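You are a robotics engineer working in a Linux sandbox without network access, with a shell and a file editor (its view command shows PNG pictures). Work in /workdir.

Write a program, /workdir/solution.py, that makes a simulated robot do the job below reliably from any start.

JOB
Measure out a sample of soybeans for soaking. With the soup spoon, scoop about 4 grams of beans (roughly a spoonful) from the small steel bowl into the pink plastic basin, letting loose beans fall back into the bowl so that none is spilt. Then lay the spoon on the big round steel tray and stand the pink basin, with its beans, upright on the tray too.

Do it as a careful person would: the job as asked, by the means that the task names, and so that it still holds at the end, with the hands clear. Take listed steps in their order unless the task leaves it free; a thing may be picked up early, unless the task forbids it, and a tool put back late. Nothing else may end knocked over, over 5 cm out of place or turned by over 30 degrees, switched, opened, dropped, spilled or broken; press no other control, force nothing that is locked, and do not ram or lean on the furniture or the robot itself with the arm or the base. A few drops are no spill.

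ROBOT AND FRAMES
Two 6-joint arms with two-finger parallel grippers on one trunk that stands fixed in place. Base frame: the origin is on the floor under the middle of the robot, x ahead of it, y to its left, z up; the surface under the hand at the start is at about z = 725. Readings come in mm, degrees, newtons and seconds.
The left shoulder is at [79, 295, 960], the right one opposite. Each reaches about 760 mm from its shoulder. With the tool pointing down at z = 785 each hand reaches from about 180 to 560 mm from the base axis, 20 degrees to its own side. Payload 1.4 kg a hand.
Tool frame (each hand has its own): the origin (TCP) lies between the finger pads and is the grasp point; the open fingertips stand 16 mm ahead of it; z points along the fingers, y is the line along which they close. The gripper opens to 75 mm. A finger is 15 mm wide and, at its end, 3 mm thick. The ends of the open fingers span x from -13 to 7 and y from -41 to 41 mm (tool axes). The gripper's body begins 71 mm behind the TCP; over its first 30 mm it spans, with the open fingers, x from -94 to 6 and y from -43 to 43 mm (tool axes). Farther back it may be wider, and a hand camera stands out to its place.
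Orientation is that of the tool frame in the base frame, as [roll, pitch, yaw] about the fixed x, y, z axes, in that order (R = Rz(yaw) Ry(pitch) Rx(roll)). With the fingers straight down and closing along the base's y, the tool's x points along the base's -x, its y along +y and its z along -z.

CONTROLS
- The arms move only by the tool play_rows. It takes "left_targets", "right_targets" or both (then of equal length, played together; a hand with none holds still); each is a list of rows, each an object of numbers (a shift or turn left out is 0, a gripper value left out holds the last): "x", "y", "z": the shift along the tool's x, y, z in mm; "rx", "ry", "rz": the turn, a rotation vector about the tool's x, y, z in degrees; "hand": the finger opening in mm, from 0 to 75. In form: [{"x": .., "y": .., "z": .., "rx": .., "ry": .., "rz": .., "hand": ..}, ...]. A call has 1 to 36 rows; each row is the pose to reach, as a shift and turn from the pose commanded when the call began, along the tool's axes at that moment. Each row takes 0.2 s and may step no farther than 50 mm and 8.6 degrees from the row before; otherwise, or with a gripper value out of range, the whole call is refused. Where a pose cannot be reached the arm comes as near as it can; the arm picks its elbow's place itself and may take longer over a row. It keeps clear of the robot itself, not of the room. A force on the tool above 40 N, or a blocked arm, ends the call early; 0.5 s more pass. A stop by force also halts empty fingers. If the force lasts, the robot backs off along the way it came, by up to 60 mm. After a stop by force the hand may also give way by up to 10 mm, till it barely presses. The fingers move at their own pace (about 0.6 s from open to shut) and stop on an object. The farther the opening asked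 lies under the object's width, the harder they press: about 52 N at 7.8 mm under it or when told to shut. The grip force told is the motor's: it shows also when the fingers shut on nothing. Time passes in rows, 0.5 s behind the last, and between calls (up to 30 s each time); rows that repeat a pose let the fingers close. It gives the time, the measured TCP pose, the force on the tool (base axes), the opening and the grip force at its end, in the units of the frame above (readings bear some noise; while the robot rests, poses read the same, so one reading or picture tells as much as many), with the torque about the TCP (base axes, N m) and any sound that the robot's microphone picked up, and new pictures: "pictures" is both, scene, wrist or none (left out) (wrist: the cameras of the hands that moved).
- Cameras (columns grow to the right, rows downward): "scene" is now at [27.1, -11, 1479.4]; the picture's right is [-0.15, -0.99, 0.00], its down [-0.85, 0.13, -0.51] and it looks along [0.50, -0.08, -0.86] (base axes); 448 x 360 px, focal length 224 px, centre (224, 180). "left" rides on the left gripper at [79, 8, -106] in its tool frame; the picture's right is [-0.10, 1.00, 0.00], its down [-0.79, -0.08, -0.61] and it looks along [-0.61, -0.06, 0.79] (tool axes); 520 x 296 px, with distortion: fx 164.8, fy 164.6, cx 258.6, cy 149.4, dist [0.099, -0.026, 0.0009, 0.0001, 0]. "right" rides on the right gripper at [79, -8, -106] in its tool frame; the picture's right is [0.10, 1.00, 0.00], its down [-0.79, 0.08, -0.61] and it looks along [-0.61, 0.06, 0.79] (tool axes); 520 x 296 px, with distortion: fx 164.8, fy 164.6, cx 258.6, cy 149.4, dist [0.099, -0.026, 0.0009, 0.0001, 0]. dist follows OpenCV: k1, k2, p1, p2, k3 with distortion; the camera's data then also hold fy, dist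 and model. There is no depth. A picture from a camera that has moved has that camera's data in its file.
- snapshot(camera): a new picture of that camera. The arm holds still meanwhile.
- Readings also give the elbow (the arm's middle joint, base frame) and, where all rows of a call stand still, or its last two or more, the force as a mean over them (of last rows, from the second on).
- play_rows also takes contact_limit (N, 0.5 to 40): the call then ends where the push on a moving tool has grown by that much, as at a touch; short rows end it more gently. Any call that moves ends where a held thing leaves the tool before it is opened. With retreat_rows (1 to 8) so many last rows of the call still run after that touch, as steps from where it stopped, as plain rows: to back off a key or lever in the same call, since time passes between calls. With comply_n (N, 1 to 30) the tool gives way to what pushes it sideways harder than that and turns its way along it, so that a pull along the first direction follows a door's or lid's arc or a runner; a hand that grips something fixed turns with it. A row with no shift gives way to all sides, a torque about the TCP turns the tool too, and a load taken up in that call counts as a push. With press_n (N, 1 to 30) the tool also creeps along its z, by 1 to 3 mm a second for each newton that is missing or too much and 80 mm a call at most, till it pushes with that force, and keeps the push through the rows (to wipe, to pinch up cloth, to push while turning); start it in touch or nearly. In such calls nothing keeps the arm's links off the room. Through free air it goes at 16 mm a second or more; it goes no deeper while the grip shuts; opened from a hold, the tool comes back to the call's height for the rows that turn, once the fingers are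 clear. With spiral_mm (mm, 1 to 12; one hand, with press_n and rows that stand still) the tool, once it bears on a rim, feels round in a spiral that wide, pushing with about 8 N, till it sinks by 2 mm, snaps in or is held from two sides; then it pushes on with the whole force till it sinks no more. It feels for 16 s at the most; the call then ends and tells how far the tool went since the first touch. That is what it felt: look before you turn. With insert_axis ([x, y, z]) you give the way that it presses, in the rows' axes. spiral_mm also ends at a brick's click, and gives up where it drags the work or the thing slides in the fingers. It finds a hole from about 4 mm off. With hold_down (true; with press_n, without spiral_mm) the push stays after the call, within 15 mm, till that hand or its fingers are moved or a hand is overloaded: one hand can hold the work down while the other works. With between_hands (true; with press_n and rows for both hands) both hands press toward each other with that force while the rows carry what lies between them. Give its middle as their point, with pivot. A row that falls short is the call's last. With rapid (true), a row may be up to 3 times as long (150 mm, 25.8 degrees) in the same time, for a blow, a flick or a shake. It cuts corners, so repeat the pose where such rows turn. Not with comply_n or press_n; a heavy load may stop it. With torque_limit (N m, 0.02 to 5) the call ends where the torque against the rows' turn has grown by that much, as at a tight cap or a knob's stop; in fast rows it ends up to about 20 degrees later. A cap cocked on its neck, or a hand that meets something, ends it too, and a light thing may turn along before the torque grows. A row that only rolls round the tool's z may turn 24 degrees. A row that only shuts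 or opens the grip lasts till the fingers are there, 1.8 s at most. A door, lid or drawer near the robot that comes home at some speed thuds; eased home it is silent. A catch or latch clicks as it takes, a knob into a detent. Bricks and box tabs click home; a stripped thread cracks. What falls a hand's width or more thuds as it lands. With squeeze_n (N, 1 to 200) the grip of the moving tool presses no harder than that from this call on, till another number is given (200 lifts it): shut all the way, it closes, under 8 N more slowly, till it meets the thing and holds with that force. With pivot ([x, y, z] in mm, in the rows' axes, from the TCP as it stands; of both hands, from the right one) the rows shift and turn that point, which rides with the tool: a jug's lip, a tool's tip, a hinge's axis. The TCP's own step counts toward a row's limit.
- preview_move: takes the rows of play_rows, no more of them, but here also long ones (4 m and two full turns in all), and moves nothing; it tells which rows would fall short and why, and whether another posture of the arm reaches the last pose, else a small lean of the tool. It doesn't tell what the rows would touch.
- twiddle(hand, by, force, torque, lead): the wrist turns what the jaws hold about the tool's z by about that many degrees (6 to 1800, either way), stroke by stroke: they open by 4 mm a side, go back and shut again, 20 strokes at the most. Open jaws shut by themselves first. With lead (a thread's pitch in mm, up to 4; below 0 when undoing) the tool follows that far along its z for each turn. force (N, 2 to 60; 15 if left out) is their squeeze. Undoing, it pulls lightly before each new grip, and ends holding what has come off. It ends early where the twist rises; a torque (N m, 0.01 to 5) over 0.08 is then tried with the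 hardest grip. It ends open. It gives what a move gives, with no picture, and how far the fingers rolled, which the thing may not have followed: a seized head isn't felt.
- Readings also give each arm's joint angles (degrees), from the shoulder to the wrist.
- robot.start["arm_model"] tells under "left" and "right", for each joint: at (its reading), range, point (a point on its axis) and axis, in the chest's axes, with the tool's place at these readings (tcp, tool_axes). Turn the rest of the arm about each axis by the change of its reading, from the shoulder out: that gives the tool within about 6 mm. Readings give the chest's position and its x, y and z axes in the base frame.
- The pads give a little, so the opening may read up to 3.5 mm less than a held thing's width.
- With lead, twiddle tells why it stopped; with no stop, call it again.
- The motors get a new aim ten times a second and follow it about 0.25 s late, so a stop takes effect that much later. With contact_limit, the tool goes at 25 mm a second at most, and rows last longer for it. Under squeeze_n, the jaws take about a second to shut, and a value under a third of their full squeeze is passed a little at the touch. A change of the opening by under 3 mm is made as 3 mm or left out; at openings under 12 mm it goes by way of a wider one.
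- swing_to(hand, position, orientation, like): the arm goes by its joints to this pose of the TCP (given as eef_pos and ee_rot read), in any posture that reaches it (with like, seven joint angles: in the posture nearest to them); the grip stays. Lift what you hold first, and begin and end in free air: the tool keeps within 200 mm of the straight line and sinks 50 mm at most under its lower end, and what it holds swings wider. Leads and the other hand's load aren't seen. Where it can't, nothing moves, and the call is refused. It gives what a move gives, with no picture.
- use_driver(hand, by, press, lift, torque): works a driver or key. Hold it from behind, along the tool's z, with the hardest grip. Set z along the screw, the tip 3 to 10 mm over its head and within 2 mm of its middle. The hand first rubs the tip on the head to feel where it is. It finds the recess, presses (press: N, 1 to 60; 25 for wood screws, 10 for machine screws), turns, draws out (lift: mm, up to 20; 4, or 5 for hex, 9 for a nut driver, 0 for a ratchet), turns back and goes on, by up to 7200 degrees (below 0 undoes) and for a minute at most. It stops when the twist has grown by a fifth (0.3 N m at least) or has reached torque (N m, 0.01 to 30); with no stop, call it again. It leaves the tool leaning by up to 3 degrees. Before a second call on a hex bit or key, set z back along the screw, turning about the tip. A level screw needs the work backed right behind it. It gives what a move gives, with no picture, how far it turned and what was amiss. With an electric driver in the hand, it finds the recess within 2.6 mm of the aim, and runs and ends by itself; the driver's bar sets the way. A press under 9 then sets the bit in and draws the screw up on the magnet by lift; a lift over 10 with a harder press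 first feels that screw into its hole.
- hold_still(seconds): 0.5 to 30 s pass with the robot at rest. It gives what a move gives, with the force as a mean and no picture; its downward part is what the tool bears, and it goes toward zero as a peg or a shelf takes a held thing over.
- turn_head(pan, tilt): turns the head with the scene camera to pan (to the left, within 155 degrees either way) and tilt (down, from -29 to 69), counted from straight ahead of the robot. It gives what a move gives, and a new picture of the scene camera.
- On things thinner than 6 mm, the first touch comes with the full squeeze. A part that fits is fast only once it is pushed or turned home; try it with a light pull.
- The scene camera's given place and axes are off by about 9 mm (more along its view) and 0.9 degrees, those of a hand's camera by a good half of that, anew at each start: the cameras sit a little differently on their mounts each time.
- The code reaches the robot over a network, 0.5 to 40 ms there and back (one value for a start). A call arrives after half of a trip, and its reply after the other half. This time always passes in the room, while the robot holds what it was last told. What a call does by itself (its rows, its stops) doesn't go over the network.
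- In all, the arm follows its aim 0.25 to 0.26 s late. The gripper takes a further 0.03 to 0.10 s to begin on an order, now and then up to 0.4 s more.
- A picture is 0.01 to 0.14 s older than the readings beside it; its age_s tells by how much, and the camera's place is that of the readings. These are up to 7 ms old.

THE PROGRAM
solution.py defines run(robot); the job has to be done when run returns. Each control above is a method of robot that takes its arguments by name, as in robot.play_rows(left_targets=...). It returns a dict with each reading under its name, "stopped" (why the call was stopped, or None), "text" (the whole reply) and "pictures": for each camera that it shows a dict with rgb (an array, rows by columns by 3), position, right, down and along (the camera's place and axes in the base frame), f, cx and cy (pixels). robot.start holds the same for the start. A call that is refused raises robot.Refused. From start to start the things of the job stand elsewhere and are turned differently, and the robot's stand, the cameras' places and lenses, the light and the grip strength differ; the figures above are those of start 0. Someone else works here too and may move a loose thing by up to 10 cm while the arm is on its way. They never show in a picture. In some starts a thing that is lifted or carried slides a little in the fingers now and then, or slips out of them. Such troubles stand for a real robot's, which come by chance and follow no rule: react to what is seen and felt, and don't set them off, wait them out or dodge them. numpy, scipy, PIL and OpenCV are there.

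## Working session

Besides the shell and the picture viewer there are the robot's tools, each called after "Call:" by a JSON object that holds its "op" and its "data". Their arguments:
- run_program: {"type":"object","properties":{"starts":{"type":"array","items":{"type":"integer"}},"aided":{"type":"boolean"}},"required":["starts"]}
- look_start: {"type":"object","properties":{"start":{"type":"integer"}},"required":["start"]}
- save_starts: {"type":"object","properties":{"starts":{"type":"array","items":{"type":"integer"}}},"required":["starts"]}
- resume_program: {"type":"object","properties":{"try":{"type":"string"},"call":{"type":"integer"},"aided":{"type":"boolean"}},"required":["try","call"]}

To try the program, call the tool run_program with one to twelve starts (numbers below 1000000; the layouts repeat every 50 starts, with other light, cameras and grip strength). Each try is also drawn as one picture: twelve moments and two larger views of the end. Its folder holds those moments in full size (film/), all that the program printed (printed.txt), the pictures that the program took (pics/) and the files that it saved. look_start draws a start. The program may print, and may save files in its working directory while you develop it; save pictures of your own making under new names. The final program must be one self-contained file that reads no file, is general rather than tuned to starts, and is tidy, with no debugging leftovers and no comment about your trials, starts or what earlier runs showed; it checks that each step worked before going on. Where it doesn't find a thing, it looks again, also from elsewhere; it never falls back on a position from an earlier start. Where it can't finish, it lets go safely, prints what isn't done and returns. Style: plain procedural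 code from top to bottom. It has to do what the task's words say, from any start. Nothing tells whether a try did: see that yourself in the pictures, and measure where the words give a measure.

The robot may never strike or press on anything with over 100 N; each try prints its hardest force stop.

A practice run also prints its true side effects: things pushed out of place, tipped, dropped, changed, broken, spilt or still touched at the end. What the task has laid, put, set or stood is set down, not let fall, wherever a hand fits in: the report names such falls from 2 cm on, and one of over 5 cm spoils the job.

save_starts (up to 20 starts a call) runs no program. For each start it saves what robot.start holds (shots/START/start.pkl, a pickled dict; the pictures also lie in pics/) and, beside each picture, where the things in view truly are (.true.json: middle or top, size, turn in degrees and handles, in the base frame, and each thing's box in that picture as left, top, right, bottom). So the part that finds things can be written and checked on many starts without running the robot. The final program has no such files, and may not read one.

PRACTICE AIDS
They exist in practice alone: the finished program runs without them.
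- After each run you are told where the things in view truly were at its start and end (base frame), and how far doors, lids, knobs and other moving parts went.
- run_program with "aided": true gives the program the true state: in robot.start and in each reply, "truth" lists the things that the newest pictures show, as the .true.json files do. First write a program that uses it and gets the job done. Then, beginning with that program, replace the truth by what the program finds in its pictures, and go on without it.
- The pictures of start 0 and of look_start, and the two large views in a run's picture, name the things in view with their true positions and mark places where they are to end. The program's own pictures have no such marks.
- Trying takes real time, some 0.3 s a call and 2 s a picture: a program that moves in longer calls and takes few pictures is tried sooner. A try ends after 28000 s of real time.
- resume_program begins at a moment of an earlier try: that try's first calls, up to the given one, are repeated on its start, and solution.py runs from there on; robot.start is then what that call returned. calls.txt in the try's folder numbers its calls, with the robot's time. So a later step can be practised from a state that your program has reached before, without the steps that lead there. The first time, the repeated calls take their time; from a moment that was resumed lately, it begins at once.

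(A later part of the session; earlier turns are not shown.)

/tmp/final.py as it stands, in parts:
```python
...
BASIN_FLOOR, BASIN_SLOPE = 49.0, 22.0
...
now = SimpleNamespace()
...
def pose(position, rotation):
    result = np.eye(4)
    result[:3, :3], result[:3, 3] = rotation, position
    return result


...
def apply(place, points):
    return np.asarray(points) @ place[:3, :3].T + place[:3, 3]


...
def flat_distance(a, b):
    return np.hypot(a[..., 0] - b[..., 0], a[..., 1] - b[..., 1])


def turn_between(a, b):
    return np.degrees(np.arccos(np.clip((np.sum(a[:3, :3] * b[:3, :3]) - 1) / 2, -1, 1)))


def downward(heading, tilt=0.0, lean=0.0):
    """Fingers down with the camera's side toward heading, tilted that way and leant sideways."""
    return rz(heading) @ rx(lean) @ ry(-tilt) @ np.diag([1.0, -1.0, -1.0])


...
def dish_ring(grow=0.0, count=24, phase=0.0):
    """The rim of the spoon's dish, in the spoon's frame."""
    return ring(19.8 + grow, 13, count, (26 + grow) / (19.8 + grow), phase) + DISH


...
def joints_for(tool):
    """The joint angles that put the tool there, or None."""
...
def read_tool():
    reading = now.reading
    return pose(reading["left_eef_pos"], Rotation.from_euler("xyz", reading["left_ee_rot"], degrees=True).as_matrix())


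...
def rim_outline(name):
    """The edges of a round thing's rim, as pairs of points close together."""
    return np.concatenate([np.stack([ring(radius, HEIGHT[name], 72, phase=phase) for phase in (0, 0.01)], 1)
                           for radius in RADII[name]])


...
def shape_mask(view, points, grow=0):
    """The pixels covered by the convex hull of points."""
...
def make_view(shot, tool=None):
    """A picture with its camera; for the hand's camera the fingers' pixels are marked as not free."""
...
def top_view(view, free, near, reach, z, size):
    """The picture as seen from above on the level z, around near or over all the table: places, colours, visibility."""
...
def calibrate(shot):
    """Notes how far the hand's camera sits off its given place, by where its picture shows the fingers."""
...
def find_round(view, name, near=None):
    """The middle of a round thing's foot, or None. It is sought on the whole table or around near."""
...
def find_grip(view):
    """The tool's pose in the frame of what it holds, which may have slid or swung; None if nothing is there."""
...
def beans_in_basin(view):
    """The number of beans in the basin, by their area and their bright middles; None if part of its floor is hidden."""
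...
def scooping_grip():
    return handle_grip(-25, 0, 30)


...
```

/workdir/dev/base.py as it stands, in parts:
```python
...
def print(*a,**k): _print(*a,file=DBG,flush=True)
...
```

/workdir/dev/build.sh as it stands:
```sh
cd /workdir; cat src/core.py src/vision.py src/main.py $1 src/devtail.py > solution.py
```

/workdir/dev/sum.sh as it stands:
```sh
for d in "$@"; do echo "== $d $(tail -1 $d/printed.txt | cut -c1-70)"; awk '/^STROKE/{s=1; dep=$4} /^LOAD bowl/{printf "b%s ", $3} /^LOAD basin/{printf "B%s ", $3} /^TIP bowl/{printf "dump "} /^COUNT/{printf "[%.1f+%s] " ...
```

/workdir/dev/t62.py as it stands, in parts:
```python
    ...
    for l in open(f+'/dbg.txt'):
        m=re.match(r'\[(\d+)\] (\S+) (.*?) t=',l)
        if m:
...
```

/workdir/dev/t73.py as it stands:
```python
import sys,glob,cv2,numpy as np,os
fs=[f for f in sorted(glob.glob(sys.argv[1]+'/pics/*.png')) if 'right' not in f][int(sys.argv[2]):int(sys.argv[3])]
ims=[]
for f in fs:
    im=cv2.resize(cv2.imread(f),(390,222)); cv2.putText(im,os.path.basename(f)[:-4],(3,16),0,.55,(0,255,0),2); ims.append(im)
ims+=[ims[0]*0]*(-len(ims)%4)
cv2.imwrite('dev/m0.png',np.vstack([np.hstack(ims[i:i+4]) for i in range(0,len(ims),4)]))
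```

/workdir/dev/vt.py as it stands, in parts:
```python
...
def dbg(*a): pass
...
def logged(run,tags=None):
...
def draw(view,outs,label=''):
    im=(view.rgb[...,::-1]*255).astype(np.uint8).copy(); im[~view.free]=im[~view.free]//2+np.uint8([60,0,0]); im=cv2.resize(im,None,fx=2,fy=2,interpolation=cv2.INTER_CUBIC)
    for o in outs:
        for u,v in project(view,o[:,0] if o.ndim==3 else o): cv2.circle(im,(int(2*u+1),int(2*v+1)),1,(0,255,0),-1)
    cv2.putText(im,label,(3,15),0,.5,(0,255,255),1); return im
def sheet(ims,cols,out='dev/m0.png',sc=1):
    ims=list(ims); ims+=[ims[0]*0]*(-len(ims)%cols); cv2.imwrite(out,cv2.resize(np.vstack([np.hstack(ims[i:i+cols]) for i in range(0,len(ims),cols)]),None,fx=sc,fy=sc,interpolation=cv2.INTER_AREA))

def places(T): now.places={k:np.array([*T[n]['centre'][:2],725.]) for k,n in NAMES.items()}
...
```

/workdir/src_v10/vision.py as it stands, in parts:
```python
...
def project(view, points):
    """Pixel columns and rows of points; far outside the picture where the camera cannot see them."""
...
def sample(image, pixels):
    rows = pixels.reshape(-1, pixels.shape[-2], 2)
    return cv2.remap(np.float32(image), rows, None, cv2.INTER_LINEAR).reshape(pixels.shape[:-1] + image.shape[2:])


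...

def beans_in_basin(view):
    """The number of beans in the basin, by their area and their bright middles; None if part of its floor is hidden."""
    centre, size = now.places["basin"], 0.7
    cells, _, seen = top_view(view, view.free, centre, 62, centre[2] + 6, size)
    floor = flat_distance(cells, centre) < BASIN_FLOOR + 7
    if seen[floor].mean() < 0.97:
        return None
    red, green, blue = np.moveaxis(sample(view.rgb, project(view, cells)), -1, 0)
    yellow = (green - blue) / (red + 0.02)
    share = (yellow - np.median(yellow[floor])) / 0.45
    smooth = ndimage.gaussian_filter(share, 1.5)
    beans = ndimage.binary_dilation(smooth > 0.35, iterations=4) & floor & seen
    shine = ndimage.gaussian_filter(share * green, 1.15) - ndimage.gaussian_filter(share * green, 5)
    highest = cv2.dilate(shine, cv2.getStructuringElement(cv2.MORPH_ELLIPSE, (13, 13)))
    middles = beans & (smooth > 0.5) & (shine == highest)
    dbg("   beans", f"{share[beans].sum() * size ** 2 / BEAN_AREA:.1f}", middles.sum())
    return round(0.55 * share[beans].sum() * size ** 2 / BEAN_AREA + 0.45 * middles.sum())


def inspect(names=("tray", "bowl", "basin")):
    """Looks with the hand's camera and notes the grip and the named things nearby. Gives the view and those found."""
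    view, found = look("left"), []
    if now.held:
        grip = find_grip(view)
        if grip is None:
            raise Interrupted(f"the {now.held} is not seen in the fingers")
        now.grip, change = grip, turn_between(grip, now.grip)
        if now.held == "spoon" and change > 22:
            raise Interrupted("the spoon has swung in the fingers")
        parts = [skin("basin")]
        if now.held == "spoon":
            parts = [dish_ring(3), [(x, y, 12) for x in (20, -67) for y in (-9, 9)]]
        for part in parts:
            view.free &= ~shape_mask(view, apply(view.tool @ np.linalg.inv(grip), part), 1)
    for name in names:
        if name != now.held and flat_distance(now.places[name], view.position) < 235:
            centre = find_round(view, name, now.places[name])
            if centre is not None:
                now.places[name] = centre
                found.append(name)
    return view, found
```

View /workdir/dev/m1.png

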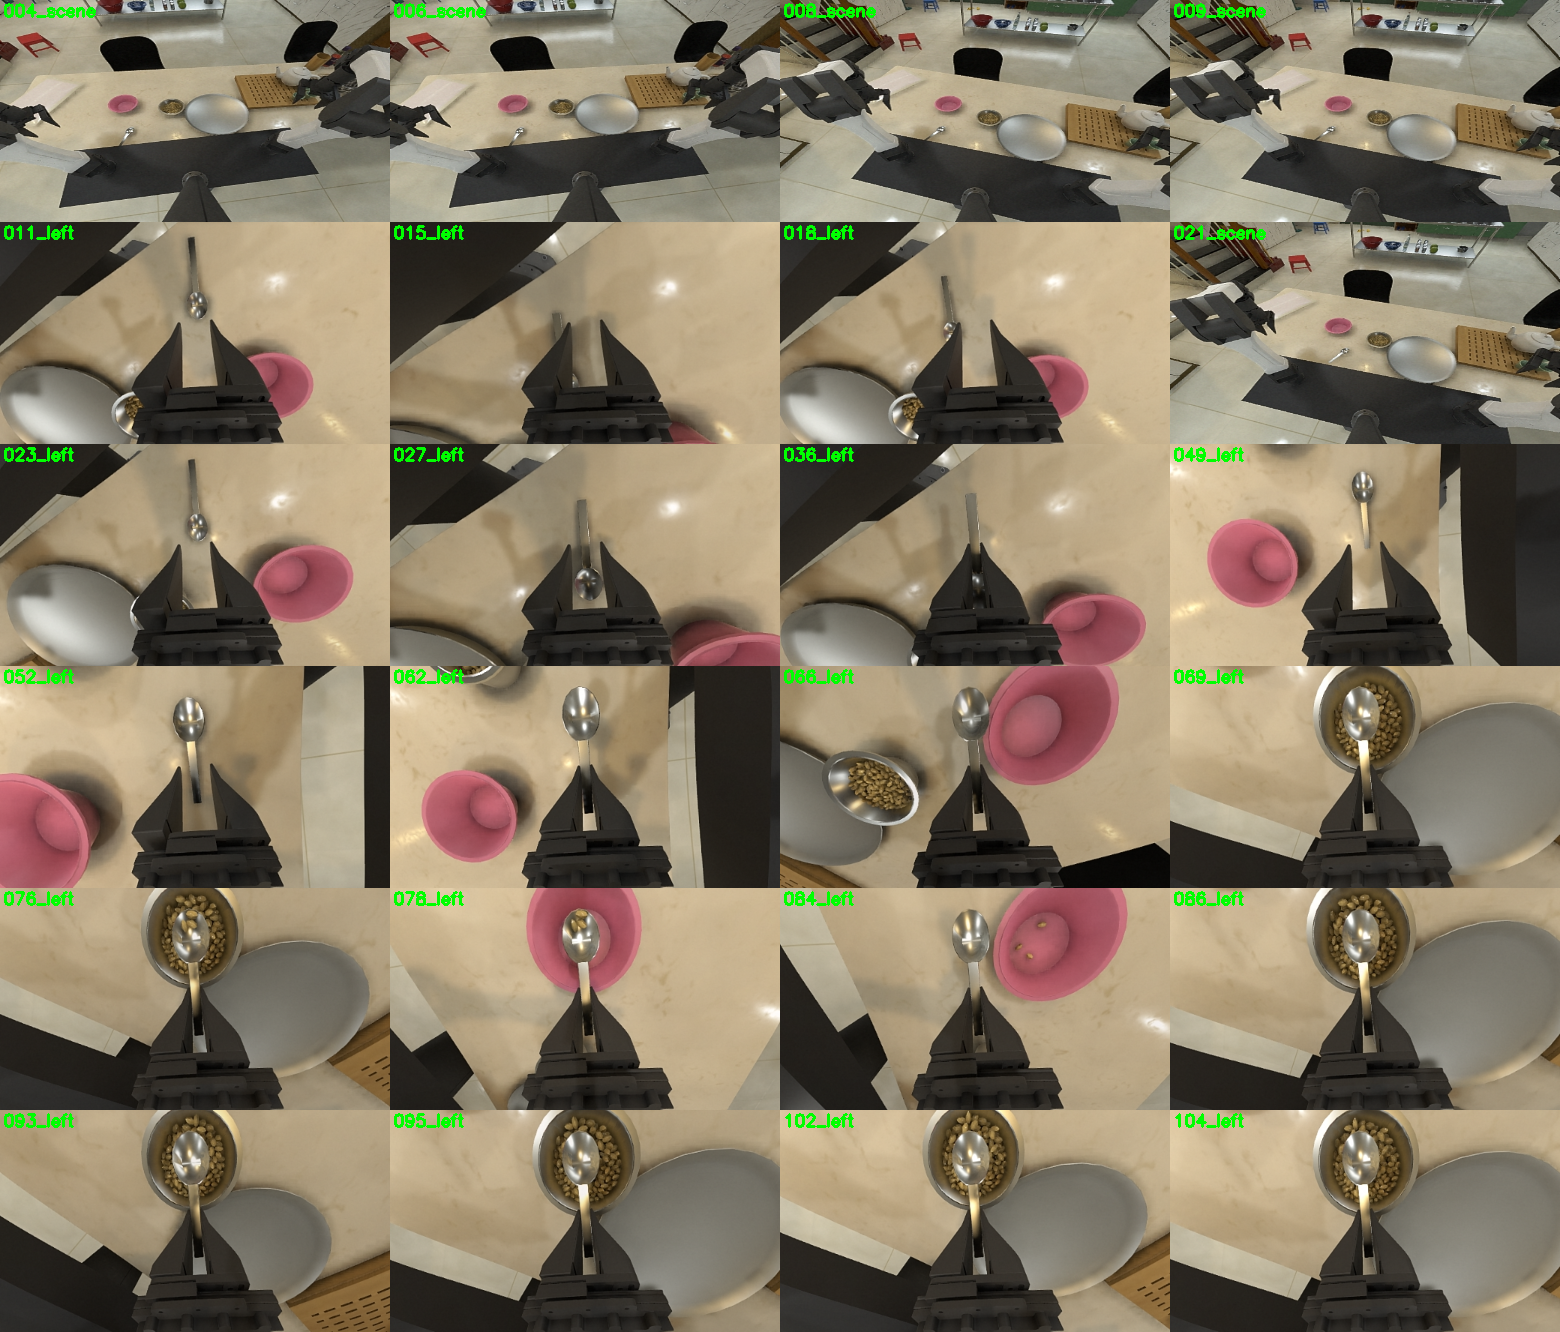

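View /workdir/dev/m0.png

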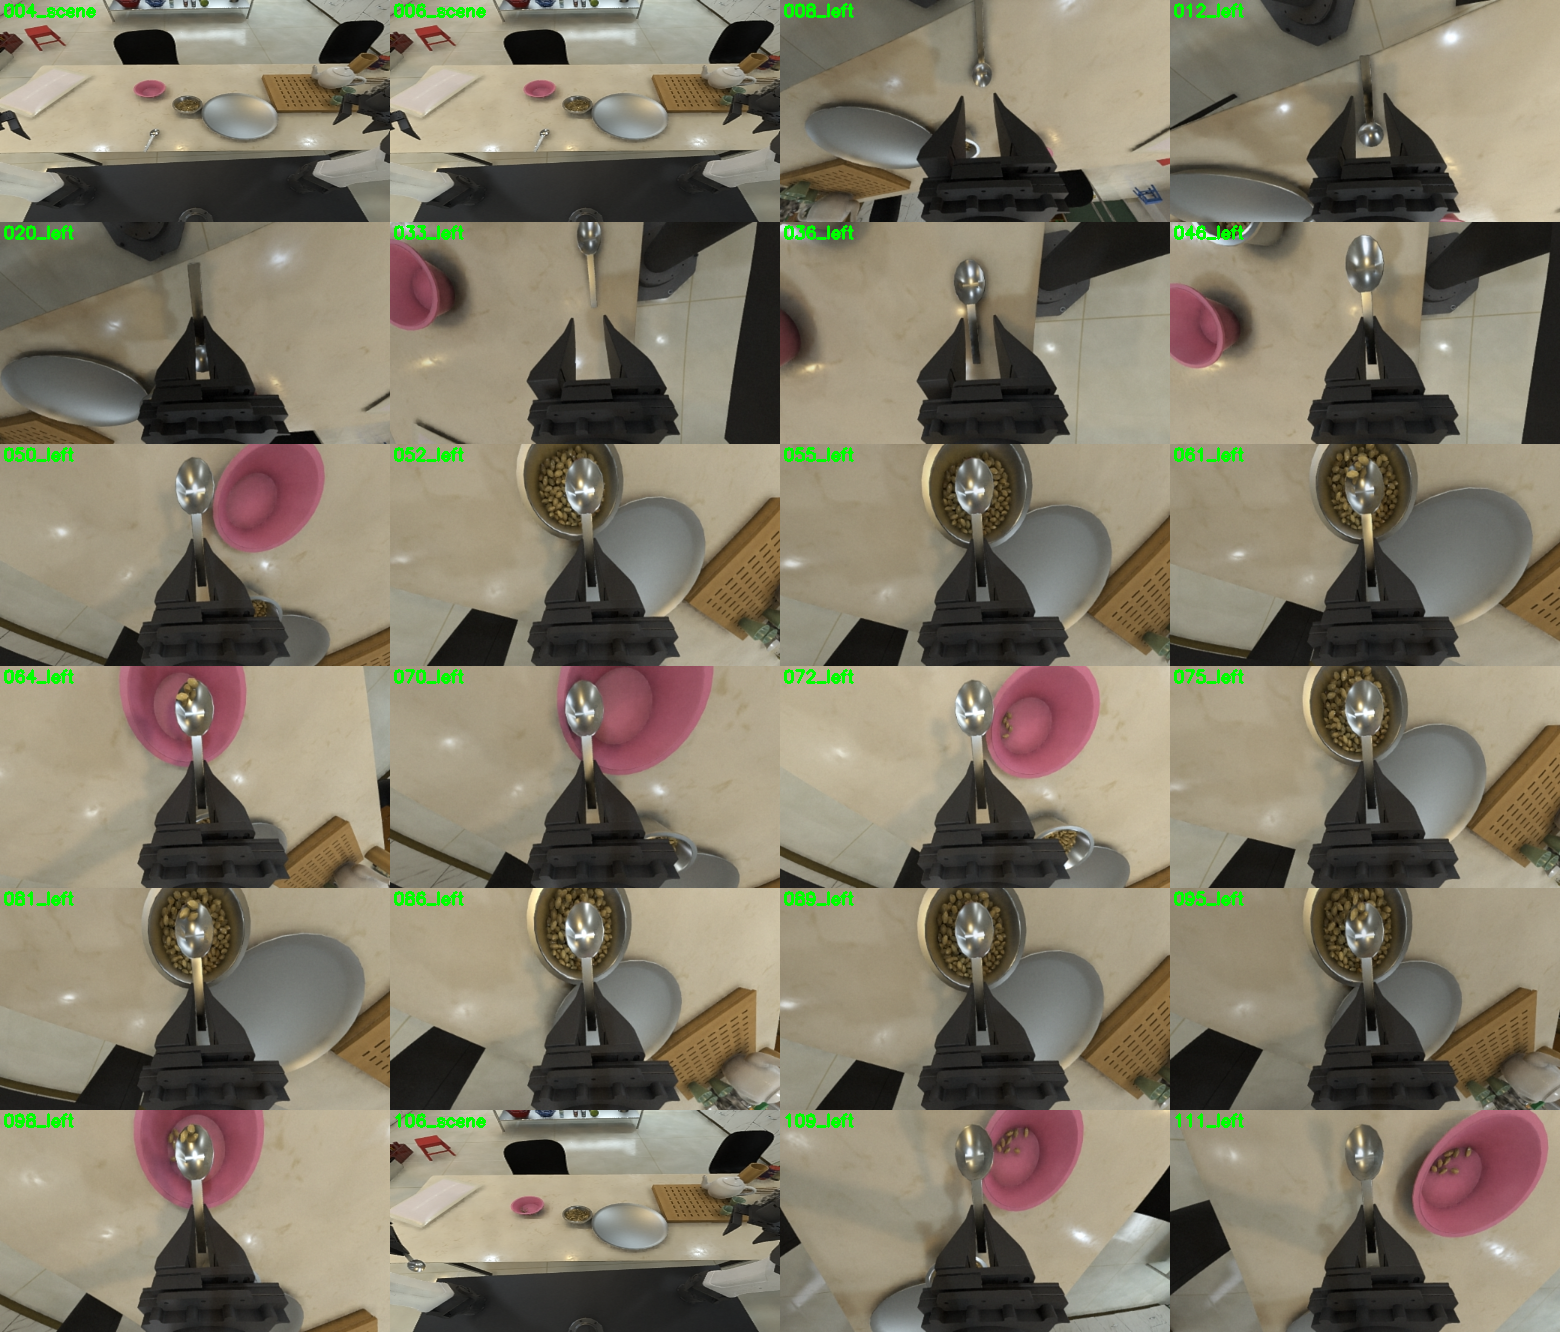

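```bash
cd /workdir; python3 dev/t73.py runs/062_start3029 22 46; sed -n 80,125p runs/062_start3029/calls.txt | tr '\n' ';'
```

```text
80 146.2 s play_rows;81 151.6 s play_rows;82 154.1 s play_rows;83 155.2 s play_rows;84 160.3 s play_rows;85 160.3 s snapshot;86 164.7 s play_rows;87 165.4 s play_rows;88 165.4 s snapshot;89 166.5 s play_rows;90 166.5 s snapshot;91 168.2 s play_rows;92 168.2 s snapshot;93 170.3 s play_rows;94 170.3 s snapshot;95 172.6 s play_rows;96 172.6 s snapshot;97 173.8 s play_rows;98 178.5 s play_rows;99 178.5 s snapshot;100 184.1 s play_rows;101 184.8 s play_rows;102 184.8 s snapshot;103 186.6 s play_rows;104 186.6 s snapshot;105 191.3 s play_rows;106 191.3 s snapshot;107 192.7 s play_rows;108 199.2 s play_rows;109 199.2 s snapshot;110 206.3 s play_rows;111 206.3 s snapshot;112 207.6 s play_rows;113 209.5 s play_rows;114 210.8 s play_rows;115 211.8 s play_rows;116 212.5 s play_rows;117 213.8 s play_rows;118 215.1 s play_rows;119 216.0 s play_rows;120 216.0 s snapshot;121 225.3 s play_rows;122 226.6 s play_rows;123 226.6 s snapshot;124 227.5 s play_rows;125 228.4 s play_rows;
```

View /workdir/dev/m0.png

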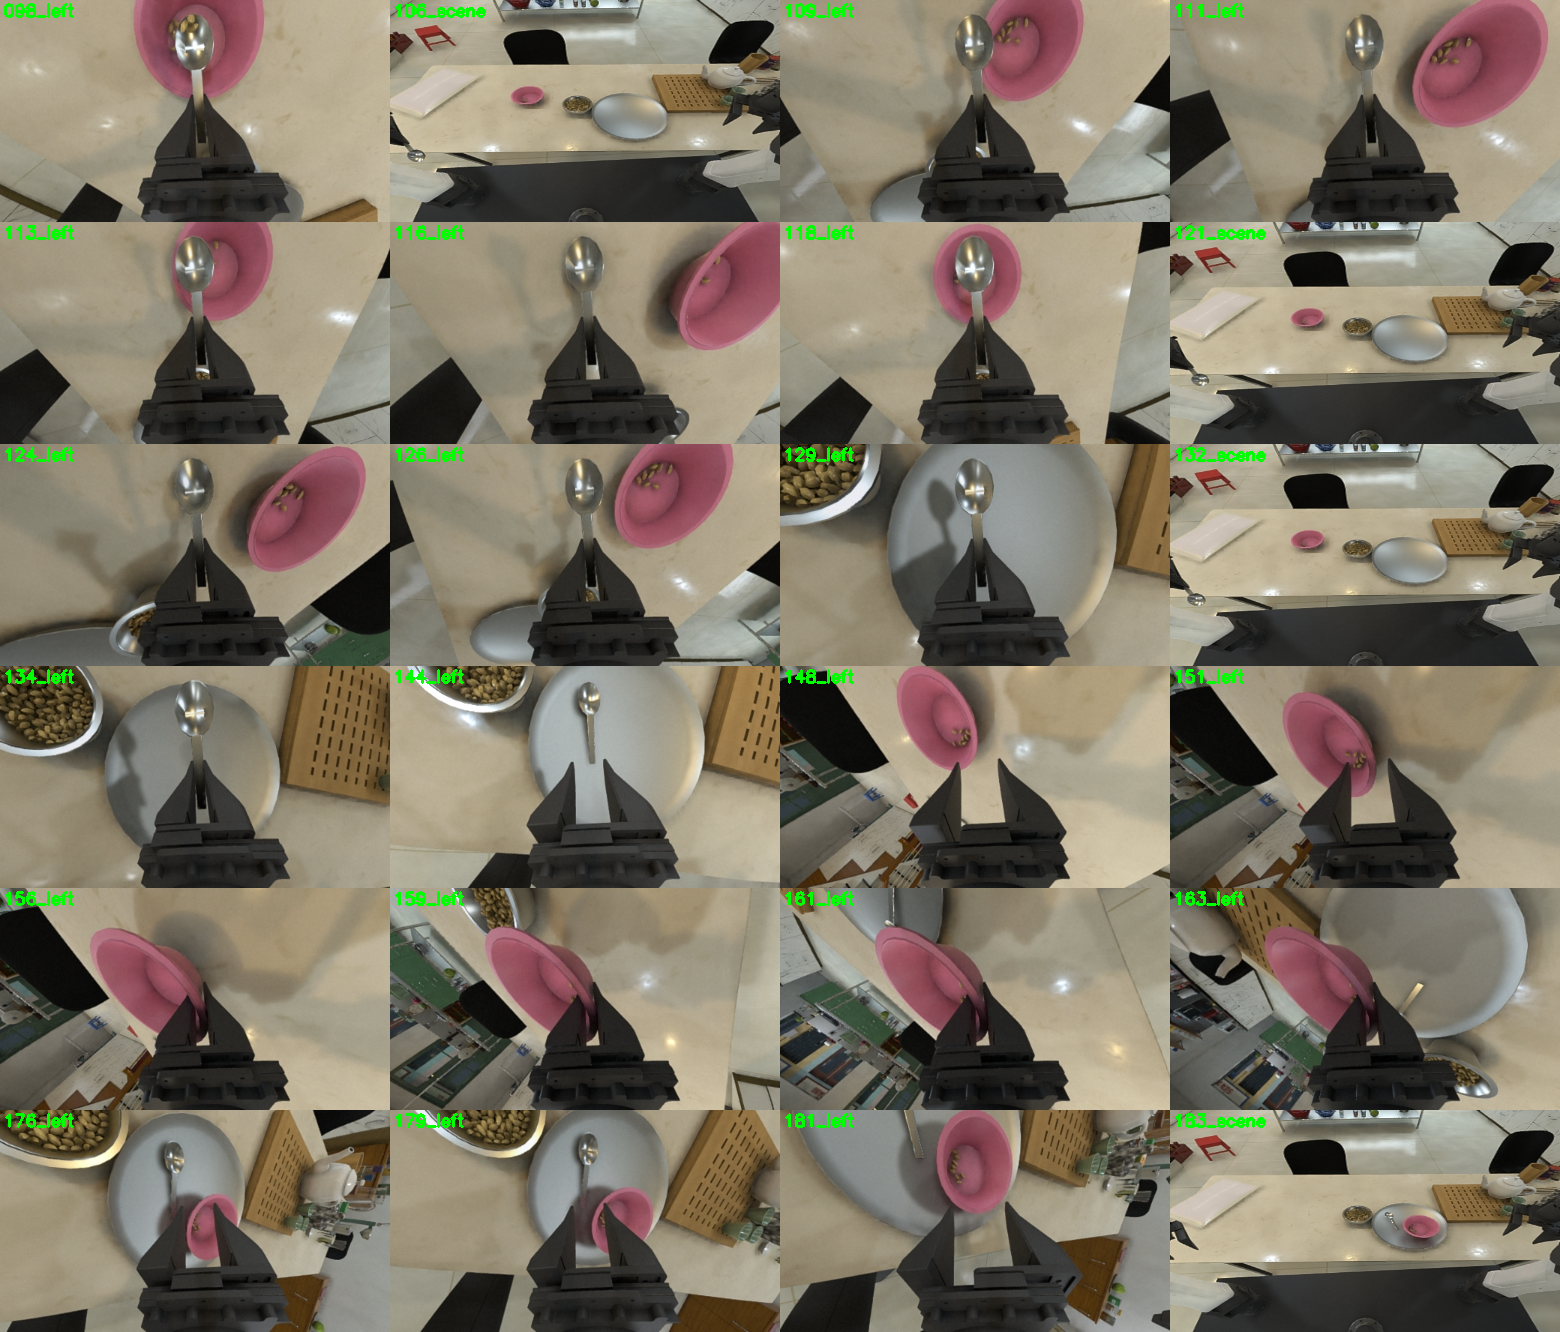

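```bash
cd /workdir; sh dev/build.sh
```

```text
(no output)
```

Call:
{"op": "run_program", "data": {"starts": [3029,3020], "aided": true}}

```text
start 3029: the program ran to its end; ended at 225 s after 137 calls; force stops 0; side effects: none; picture: runs/063_start3029/film.png
truly, at the start (base frame, mm): soup spoon middle [315.0, 158.0, 731.0], turned 72.0 degrees; steel bowl middle [520.0, 0.0, 755.0], turned 90.0 degrees; plastic basin middle [672.0, 177.0, 751.0], turned -100.0 degrees; round tray middle [460.0, -228.0, 735.0], turned 90.0 degrees
truly, at the end (base frame, mm): soup spoon middle [487.0, -166.0, 735.0], turned 106.0 degrees; steel bowl middle [520.0, 0.0, 755.0], turned 90.0 degrees; plastic basin middle [374.0, -243.0, 755.0], turned -140.0 degrees; round tray middle [458.0, -226.0, 735.0], turned 89.0 degrees; tea cup middle [501.0, -669.0, 781.0], turned 90.0 degrees
Done: the basin holds about 3.8 g and stands on the tray with the spoon.

start 3020: the program ran to its end; ended at 353 s after 190 calls; force stops 0; side effects: none; picture: runs/063_start3020/film.png
truly, at the start (base frame, mm): soup spoon middle [247.0, 290.0, 731.0], turned 63.0 degrees; steel bowl middle [420.0, 50.0, 755.0], turned 90.0 degrees; plastic basin middle [492.0, 300.0, 751.0], turned -10.0 degrees; round tray middle [360.0, -178.0, 735.0], turned 90.0 degrees
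truly, at the end (base frame, mm): soup spoon middle [397.0, -150.0, 735.0], turned 94.0 degrees; steel bowl middle [420.0, 50.0, 755.0], turned 90.0 degrees; plastic basin middle [325.0, -244.0, 755.0], turned -69.0 degrees; round tray middle [360.0, -178.0, 735.0], turned 90.0 degrees; tea cup middle [402.0, -619.0, 781.0], turned 90.0 degrees; tea cup middle [408.0, -695.0, 781.0], turned 90.0 degrees; tea tray middle [515.0, -550.0, 742.0], turned 87.0 degrees; tea cup middle [473.0, -698.0, 781.0], turned 90.0 degrees; teapot lid middle [568.0, -666.0, 888.0], turned -120.0 degrees; teapot middle [570.0, -663.0, 818.0], turned -120.0 degrees
Done: the basin holds about 3.8 g and stands on the tray with the spoon.
```

```bash
cd /workdir; cp dev/solution_v10_clean.py solution.py; sh dev/sum.sh runs/063_*; python3 - <<'E'
import pickle,numpy as np
np.set_printoptions(precision=0,suppress=True,linewidth=200)
for run in ('063_start3029','063_start3020'):
    L=pickle.load(open(f'/workdir/runs/{run}/log.pkl','rb'))
    last={}
    print(run)
    for i,(t,p,r) in enumerate(L):
        T={x['name']:np.array(x['centre']) for x in r.get('truth',[])}
        for n in ('soup spoon','plastic basin','steel bowl','round tray'):
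            if n in T:
                if n in last and np.linalg.norm(T[n]-last[n])>1.5 and (n!='soup spoon' or i<25) and t not in('carry','stand','pinch'): print(i,t,n,last[n],'->',T[n])
                last[n]=T[n]
        if run.endswith('3029') and r.get('pictures') and i>38 and i+1<len(L) and 'basin' in t and 'plastic basin' in T:
            print('    ',i,t,'est-true',L[i+1][1]['basin']-T['plastic basin']+[0,0,26], 'joints',np.array(L[i-1][2].get('left_joint angles',[])))
E
```

```text
== runs/063_start3020 Done: the basin holds about 3.8 g and stands on the tray with the spoo
g g relay g [0.0+0.0] |0| b2.3 B2.2 [2.0+0.0] |1| b0.0 |4| b0.0 |7| b0.0 |10| b3.5 B3.2 [5.0+0.0] |10| b4.5 dump b0.0 |8| b0.0 |10| b4.8 dump b0.0 |8| b2.8 B2.5 [7.0+0.0] FINAL 7.0 p p re=7.0 
== runs/063_start3029 Done: the basin holds about 3.8 g and stands on the tray with the spoo
g g relay g [0.0+0.2] |0| b5.9 B6.0 [2.0+3.9] |-2| b4.4 |1| b4.9 B5.4 [7.0+0.0] FINAL 7.0 p p re=7.0 
063_start3029
10 near soup spoon [315. 158. 731.] -> [325.  95. 731.]
12 near soup spoon [325.  95. 731.] -> [326.  87. 731.]
     51 at basin est-true [ -6.  -1. -27.] joints [  16.   55.    0.   58.   64.   98. -115.]
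     62 at basin est-true [ -3.   7. -26.] joints [  21.   68.    0.   39.   61.   95. -110.]
65 tip plastic basin [672. 177. 751.] -> [606. 240. 751.]
     66 at basin est-true [23. -5.  4.] joints [  16.   57.    0.   62.   60.   97. -110.]
     68 at basin est-true [-12.   3. -17.] joints [  11.   42.    0.   81.   54.   97. -116.]
     70 at basin est-true [ -7.  -4. -30.] joints [  11.   36.    0.   96.   44.   98. -116.]
     86 at basin est-true [ -1.   6. -16.] joints [ 20.  62.   0.  52.  59.  99. -82.]
89 tip plastic basin [606. 240. 751.] -> [595. 246. 751.]
     90 at basin est-true [ -3.   3. -25.] joints [ 18.  48.   0.  76.  59.  99. -82.]
     106 at basin est-true [  5.  -8. -37.] joints [ -1.  32.   0. 110.  16.  87.  84.]
     109 near basin est-true [ 17.  -9. -39.] joints [  0.  42.   0. 105.  12.  87.  84.]
     114 basin lifted est-true [ 10. -16. -70.] joints [ 1. 47.  0. 96. 16. 88. 85.]
063_start3020
19 near soup spoon [247. 290. 731.] -> [295. 328. 731.]
```

```bash
cd /workdir; cat dev/vt.py | head -40; grep CALIB runs/063_start3029/dbg.txt; cat runs/062_start3029/pics/109_left.json; ls runs/062_start3029/pics | head -8
```

```text
import pickle,json,glob,sys,time
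exec(open('src/core.py').read()); 
exec(open('src/vision.py').read())
np.set_printoptions(precision=1, suppress=True, linewidth=170)
def dbg(*a): pass
now.camera_error=np.zeros(3); CALIB=True
NAMES=dict(bowl="steel bowl", basin="plastic basin", tray="round tray")
def shots(s):
    st=pickle.load(open(f'shots/{s}/start.pkl','rb')); T={}
    for c in ('scene','left','right'):
        for t in json.load(open(f'shots/{s}/pics/000_{c}.true.json'))['things']: T[t['name']]=t
    return st,T
def logged(run,tags=None):
    L=pickle.load(open(run+'/log.pkl','rb')); T={}
    now.camera_error=np.zeros(3); now.reading=L[0][2]
    if CALIB and 'left' in L[0][2].get('pictures',{}): calibrate(L[0][2]['pictures']['left'])
    for i,(tag,_,r) in enumerate(L):
        T.update({t['name']:t for t in r.get('truth',[])})
        if 'left_eef_pos' in r: now.reading=r
        if i and 'left' in r.get('pictures',{}) and (tags is None or tag in tags):
            yield i,tag,make_view(r['pictures']['left'],read_tool()),dict(T)
def draw(view,outs,label=''):
    im=(view.rgb[...,::-1]*255).astype(np.uint8).copy(); im[~view.free]=im[~view.free]//2+np.uint8([60,0,0]); im=cv2.resize(im,None,fx=2,fy=2,interpolation=cv2.INTER_CUBIC)
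    for o in outs:
        for u,v in project(view,o[:,0] if o.ndim==3 else o): cv2.circle(im,(int(2*u+1),int(2*v+1)),1,(0,255,0),-1)
    cv2.putText(im,label,(3,15),0,.5,(0,255,255),1); return im
def sheet(ims,cols,out='dev/m0.png',sc=1):
    ims=list(ims); ims+=[ims[0]*0]*(-len(ims)%cols); cv2.imwrite(out,cv2.resize(np.vstack([np.hstack(ims[i:i+cols]) for i in range(0,len(ims),cols)]),None,fx=sc,fy=sc,interpolation=cv2.INTER_AREA))

def places(T): now.places={k:np.array([*T[n]['centre'][:2],725.]) for k,n in NAMES.items()}
def scene(run):
    L=pickle.load(open(run+'/log.pkl','rb')); T={}
    for _,_,r in L: T.update({t['name']:t for t in r.get('truth',[])})
    return make_view([r for _,_,r in L[1:] if 'scene' in r.get('pictures',{})][0]['pictures']['scene']),T
def f2(x): return ' '.join(f'{a:.2f}' for a in x)
def serr(P,T):
    s=T['soup spoon']; h=s['yaw']-90
    return '--' if P is None else str(np.r_[rz(-h)@(P[:3,3]-[*s['centre'][:2],s['centre'][2]-6]),wrap(bearing(P[:3,0])-h)])

CAMAX=np.array([[-0.10,1.0,0.0],[-0.79,-0.08,-0.61],[-0.61,-0.06,0.79]]).T
CALIB [3.3 5.3 1.8] 0.88
{"position": [529.4, 245.6, 958.6], "right": [0.9973, 0.0658, 0.0311], "down": [0.0443, -0.888, 0.4577], "along": [0.0577, -0.4551, -0.8886], "f": 164.8, "cx": 258.6, "cy": 149.4, "fy": 164.6, "dist": [0.099, -0.026, 0.0009, 0.0001, 0], "model": "radial", "age_s": 0.038}000_left.json
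000_left.png
000_right.json
000_right.png
000_scene.json
000_scene.png
004_scene.json
004_scene.png
```

```bash
cd /workdir; cat > dev/t80.py <<'E'
exec(open('/workdir/dev/vt.py').read())
L=pickle.load(open('runs/063_start3029/log.pkl','rb')); now.reading=L[0][2]
s0=L[0][2]['pictures']['left']; T0=read_tool()
cam=lambda s: pose(s['position'],np.array([s['right'],s['down'],s['along']]).T)
M=np.linalg.inv(cam(s0))@T0
calibrate(s0); now.reading=dict(now.reading,left_grip_width=11)
now.held='spoon'; now.grip=scooping_grip(); now.places={'basin':np.array([606,240,725.]),'tray':np.array([460,-228,725.])}
for k in (70,72,98,109,111,113,116,118,124,126,129,134):
    f=f'runs/062_start3029/pics/{k:03d}_left'; s=json.load(open(f+'.json')); s['rgb']=cv2.imread(f+'.png')[...,::-1]
    tool=cam(s)@M; v=make_view(s,tool); g=find_grip(v); now.grip=g
    v.free&=~shape_mask(v,apply(v.tool@np.linalg.inv(g),dish_ring(3)),1)
    name='basin' if k<128 else 'tray'
    c=find_round(v,name,now.places[name]); 
    if c is not None: now.places[name]=c
    print(k,'tool',tool[:3,3],'joints',joints_for(tool),'grip',g[:3,3],round(turn_between(g,scooping_grip())),name,c,None if c is None else round(flat_distance(c,v.position)), beans_in_basin(v) if name=='basin' else now.debug)
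E
python3 -W ignore dev/t80.py
```

```text
Traceback (most recent call last):
  File "/workdir/dev/t80.py", line 7, in <module>
    now.held='spoon'; now.grip=scooping_grip(); now.places={'basin':np.array([606,240,725.]),'tray':np.array([460,-228,725.])}
                               ^^^^^^^^^^^^^
NameError: name 'scooping_grip' is not defined
```

```bash
cd /workdir; sed -i "1a exec(open('src/main.py').read())" dev/t80.py; python3 -W ignore dev/t80.py
```

```text
70 tool [561.9 218.  806.4] joints [  16.9   55.9   64.    58.    99.1 -110. ] grip [-23.5  -0.4  19. ] 2 basin [628.2 231.2 714.7] 41 None
72 tool [527.7 267.1 829. ] joints [  12.4   41.2   86.2   47.6  100.1 -115.4] grip [-23.5  -0.3  19.2] 1 basin [608.7 234.7 703.5] 88 5
98 tool [582.2 187.3 823.3] joints [  20.1   64.7   43.7   69.   100.8 -101.6] grip [-23.3  -1.   18.6] 2 basin [618.2 236.9 710.5] 8 None
109 tool [537.1 187.2 840.3] joints [ 21.1  70.1  29.   83.7 100.2 -59.2] grip [-23.2  -0.7  18.9] 2 basin [609.9 238.9 697.4] 85 None
111 tool [516.6 193.  829.5] joints [ 21.4  60.6  50.2  72.7 100.3 -59.5] grip [-21.5  -1.4  19.4] 1 basin [652.4 219.7 729.7] 149 8
113 tool [552.4 204.4 846.2] joints [ 19.1  69.5  28.8  84.7  99.8 -77.5] grip [-23.3  -1.4  19.5] 1 basin [592.9 244.7 692.1] 33 None
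116 tool [482.1 222.3 798.1] joints [ 21.   39.6  97.7  33.6 103.1 -73.9] grip [-24.3  -1.1  20.7] 1 basin [669.8 212.5 740.5] 217 9
118 tool [570.3 213.6 859.9] joints [ 18.2  65.8  33.5  80.7 102.  -89.5] grip [-23.5  -0.8  20.2] 1 basin [581.3 247.3 693.4] 16 None
124 tool [507.6 152.8 792.6] joints [ 25.6  71.9  36.9  75.2 104.1 -28. ] grip [-21.3  -0.9  21.1] 2 basin [592.7 232.1 725.4] 140 26
126 tool [509.9 175.7 836.3] joints None grip [-21.3  -0.6  21.2] 2 basin [595.8 243.6 705.7] 101 9
129 tool [ 492.8 -180.1  818.7] joints [  56.9   74.7   35.9   41.5  111.9 -111. ] grip [-22.4   0.8  21.3] 1 tray None None (np.float32(0.26520497), np.float32(0.38605887), np.float32(0.5416667))
134 tool [ 476.6 -176.3  837.7] joints None grip [-23.1  -0.4  20.8] 0 tray [ 470.7 -209.   709. ] 57 (np.float32(0.25220782), np.float32(0.7698348), np.float32(0.63411456))
```

```bash
cd /workdir; cat >> dev/t80.py <<'E'
    if k in (111,116,124,126):
        cells,lab,seen=top_view(v,v.free,c,90,c[2]+6,0.6)
        im=(cv2.cvtColor(lab,cv2.COLOR_Lab2BGR)*255).astype(np.uint8)[:300,:300].copy(); cv2.circle(im,(150,150),int(56/0.6),(0,255,0),1)
        big=draw(v,[rim_outline('basin')+c],str(k))[:400,540:]
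        ims=globals().setdefault('ims',[]); ims.append(np.hstack([big,cv2.resize(im,(400,400))]))
sheet(ims,2,sc=0.8)
E
python3 -W ignore dev/t80.py >/dev/null
```

```text
(no output)
```

View /workdir/dev/m0.png

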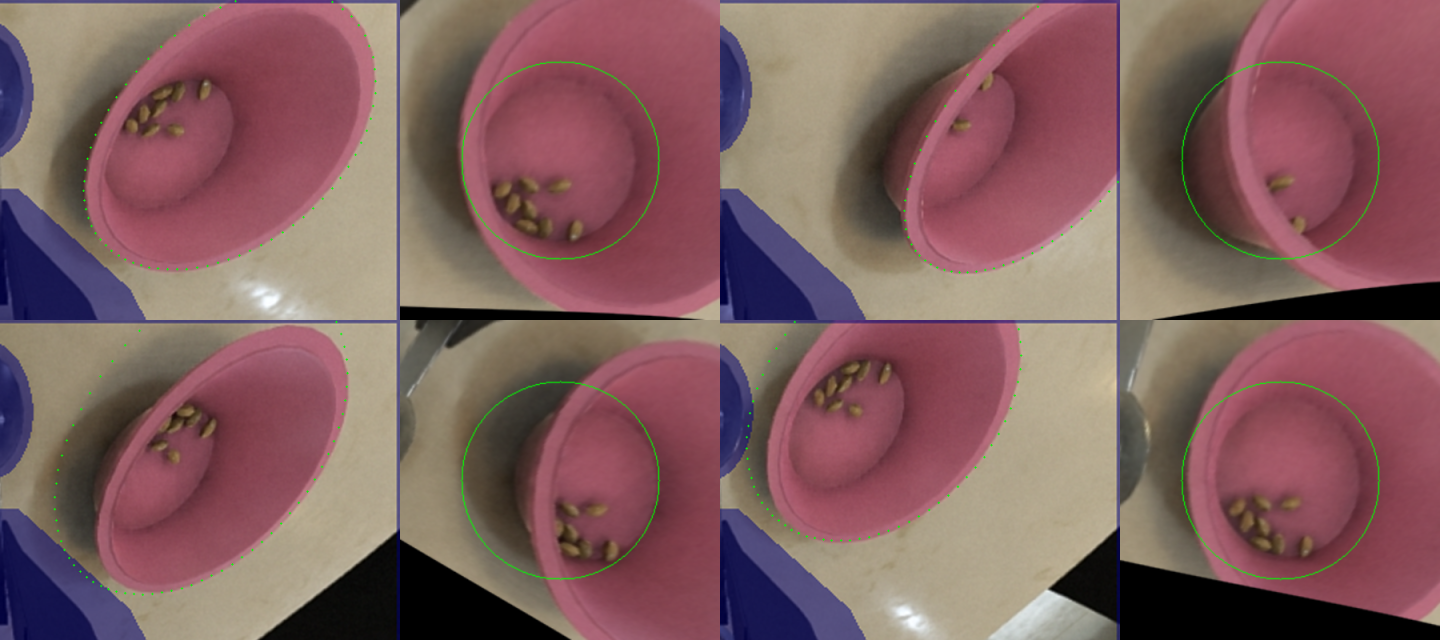

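```bash
cd /workdir; python3 - <<'E'
s=open('src/vision.py').read()
old=s[s.index('    cells, _, seen = top_view(view, view.free, centre, 62'):s.index('    yellow = (green - blue)')]
new='''    cells, _, seen = top_view(view, view.free, centre, 76, centre[2] + 6, size)
    floor = flat_distance(cells, centre) < BASIN_FLOOR + 7
    red, green, blue = np.moveaxis(sample(view.rgb, project(view, cells)), -1, 0)
    # The table is as yellow as the beans, so only what the pink encloses counts as seen.
    pink = ndimage.gaussian_filter((red - green) / (red + 0.02), 1.5)
    seen &= ndimage.binary_fill_holes((pink > 0.7 * np.median(pink[floor])) | ~seen)
    if seen[floor].mean() < 0.97:
        return None
'''
open('src/vision.py','w').write(s.replace(old,new))
E
cat > dev/t81.py <<'E'
exec(open('/workdir/dev/vt.py').read())
import re
new=beans_in_basin
s=open('src_v10/vision.py').read(); exec(s[s.index('def beans_in_basin'):s.index('def inspect')]); old=beans_in_basin
ims=[];n=0;diff=0
for run in sys.argv[1:]:
    try: txt=open(run+'/dbg.txt').read().split('\n'); L=pickle.load(open(run+'/log.pkl','rb'))
    except Exception: continue
    want={};last=0
    for l in txt:
        m=re.match(r'\[(\d+)\]',l)
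        if m: last=int(m.group(1))
        if l.startswith(('COUNT','RECOUNT')): want[last]=l
    if 'left' not in L[0][2].get('pictures',{}): continue
    for i,tag,v,T in logged(run,('at basin','recount')):
        if i in want and i+1<len(L):
            now.places=dict(L[i+1][1])
            if tag!='recount':
                g=handle=pose([-25,0,19],downward(0,30)); v.free&=~shape_mask(v,apply(v.tool@np.linalg.inv(g),dish_ring(3)),1)
            a,b=old(v),new(v); n+=1
            if a!=b:
                diff+=1; c=now.places['basin']; cells,lab,seen=top_view(v,v.free,c,76,c[2]+6,0.6)
                im=(cv2.cvtColor(lab,cv2.COLOR_Lab2BGR)*255).astype(np.uint8)[:250,:250].copy(); cv2.circle(im,(126,126),93,(0,255,0),1)
                cv2.putText(im,f"{run[5:].replace('start','')}/{i} {tag[:2]} {a}->{b}",(2,12),0,.45,(255,255,0),1); ims.append(im)
print(n,diff)
if ims: sheet(ims[:30],6)
E
time python3 -W ignore dev/t81.py runs/04[3-9]_* runs/059_* runs/060_* runs/063_*; python3 -W ignore dev/t80.py | cut -c1-4,100-; time python3 -W ignore dev/t81.py runs/04[3-9]_* runs/059_* runs/060_* runs/063_* >/dev/null
```

```text
339 0
70 t9. ] 2 basin [628.2 231.2 714.7] 41 None
72 t9.2] 1 basin [608.7 234.7 703.5] 88 5
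98 t8.6] 2 basin [618.2 236.9 710.5] 8 None
109 2 basin [609.9 238.9 697.4] 85 None
111 1 basin [652.4 219.7 729.7] 149 8
113 1 basin [592.9 244.7 692.1] 33 None
116 1 basin [669.8 212.5 740.5] 217 None
118 1 basin [581.3 247.3 693.4] 16 None
124 2 basin [592.7 232.1 725.4] 140 None
126 
129 8  21.3] 1 tray None None (np.float32(0.26520497), np.float32(0.38605887), np.float32(0.5416667))
134 57 (np.float32(0.25220782), np.float32(0.7698348), np.float32(0.63411456))
real	0m27.320s
user	0m23.282s
sys	0m2.396s

real	0m25.612s
user	0m23.028s
sys	0m1.594s
```

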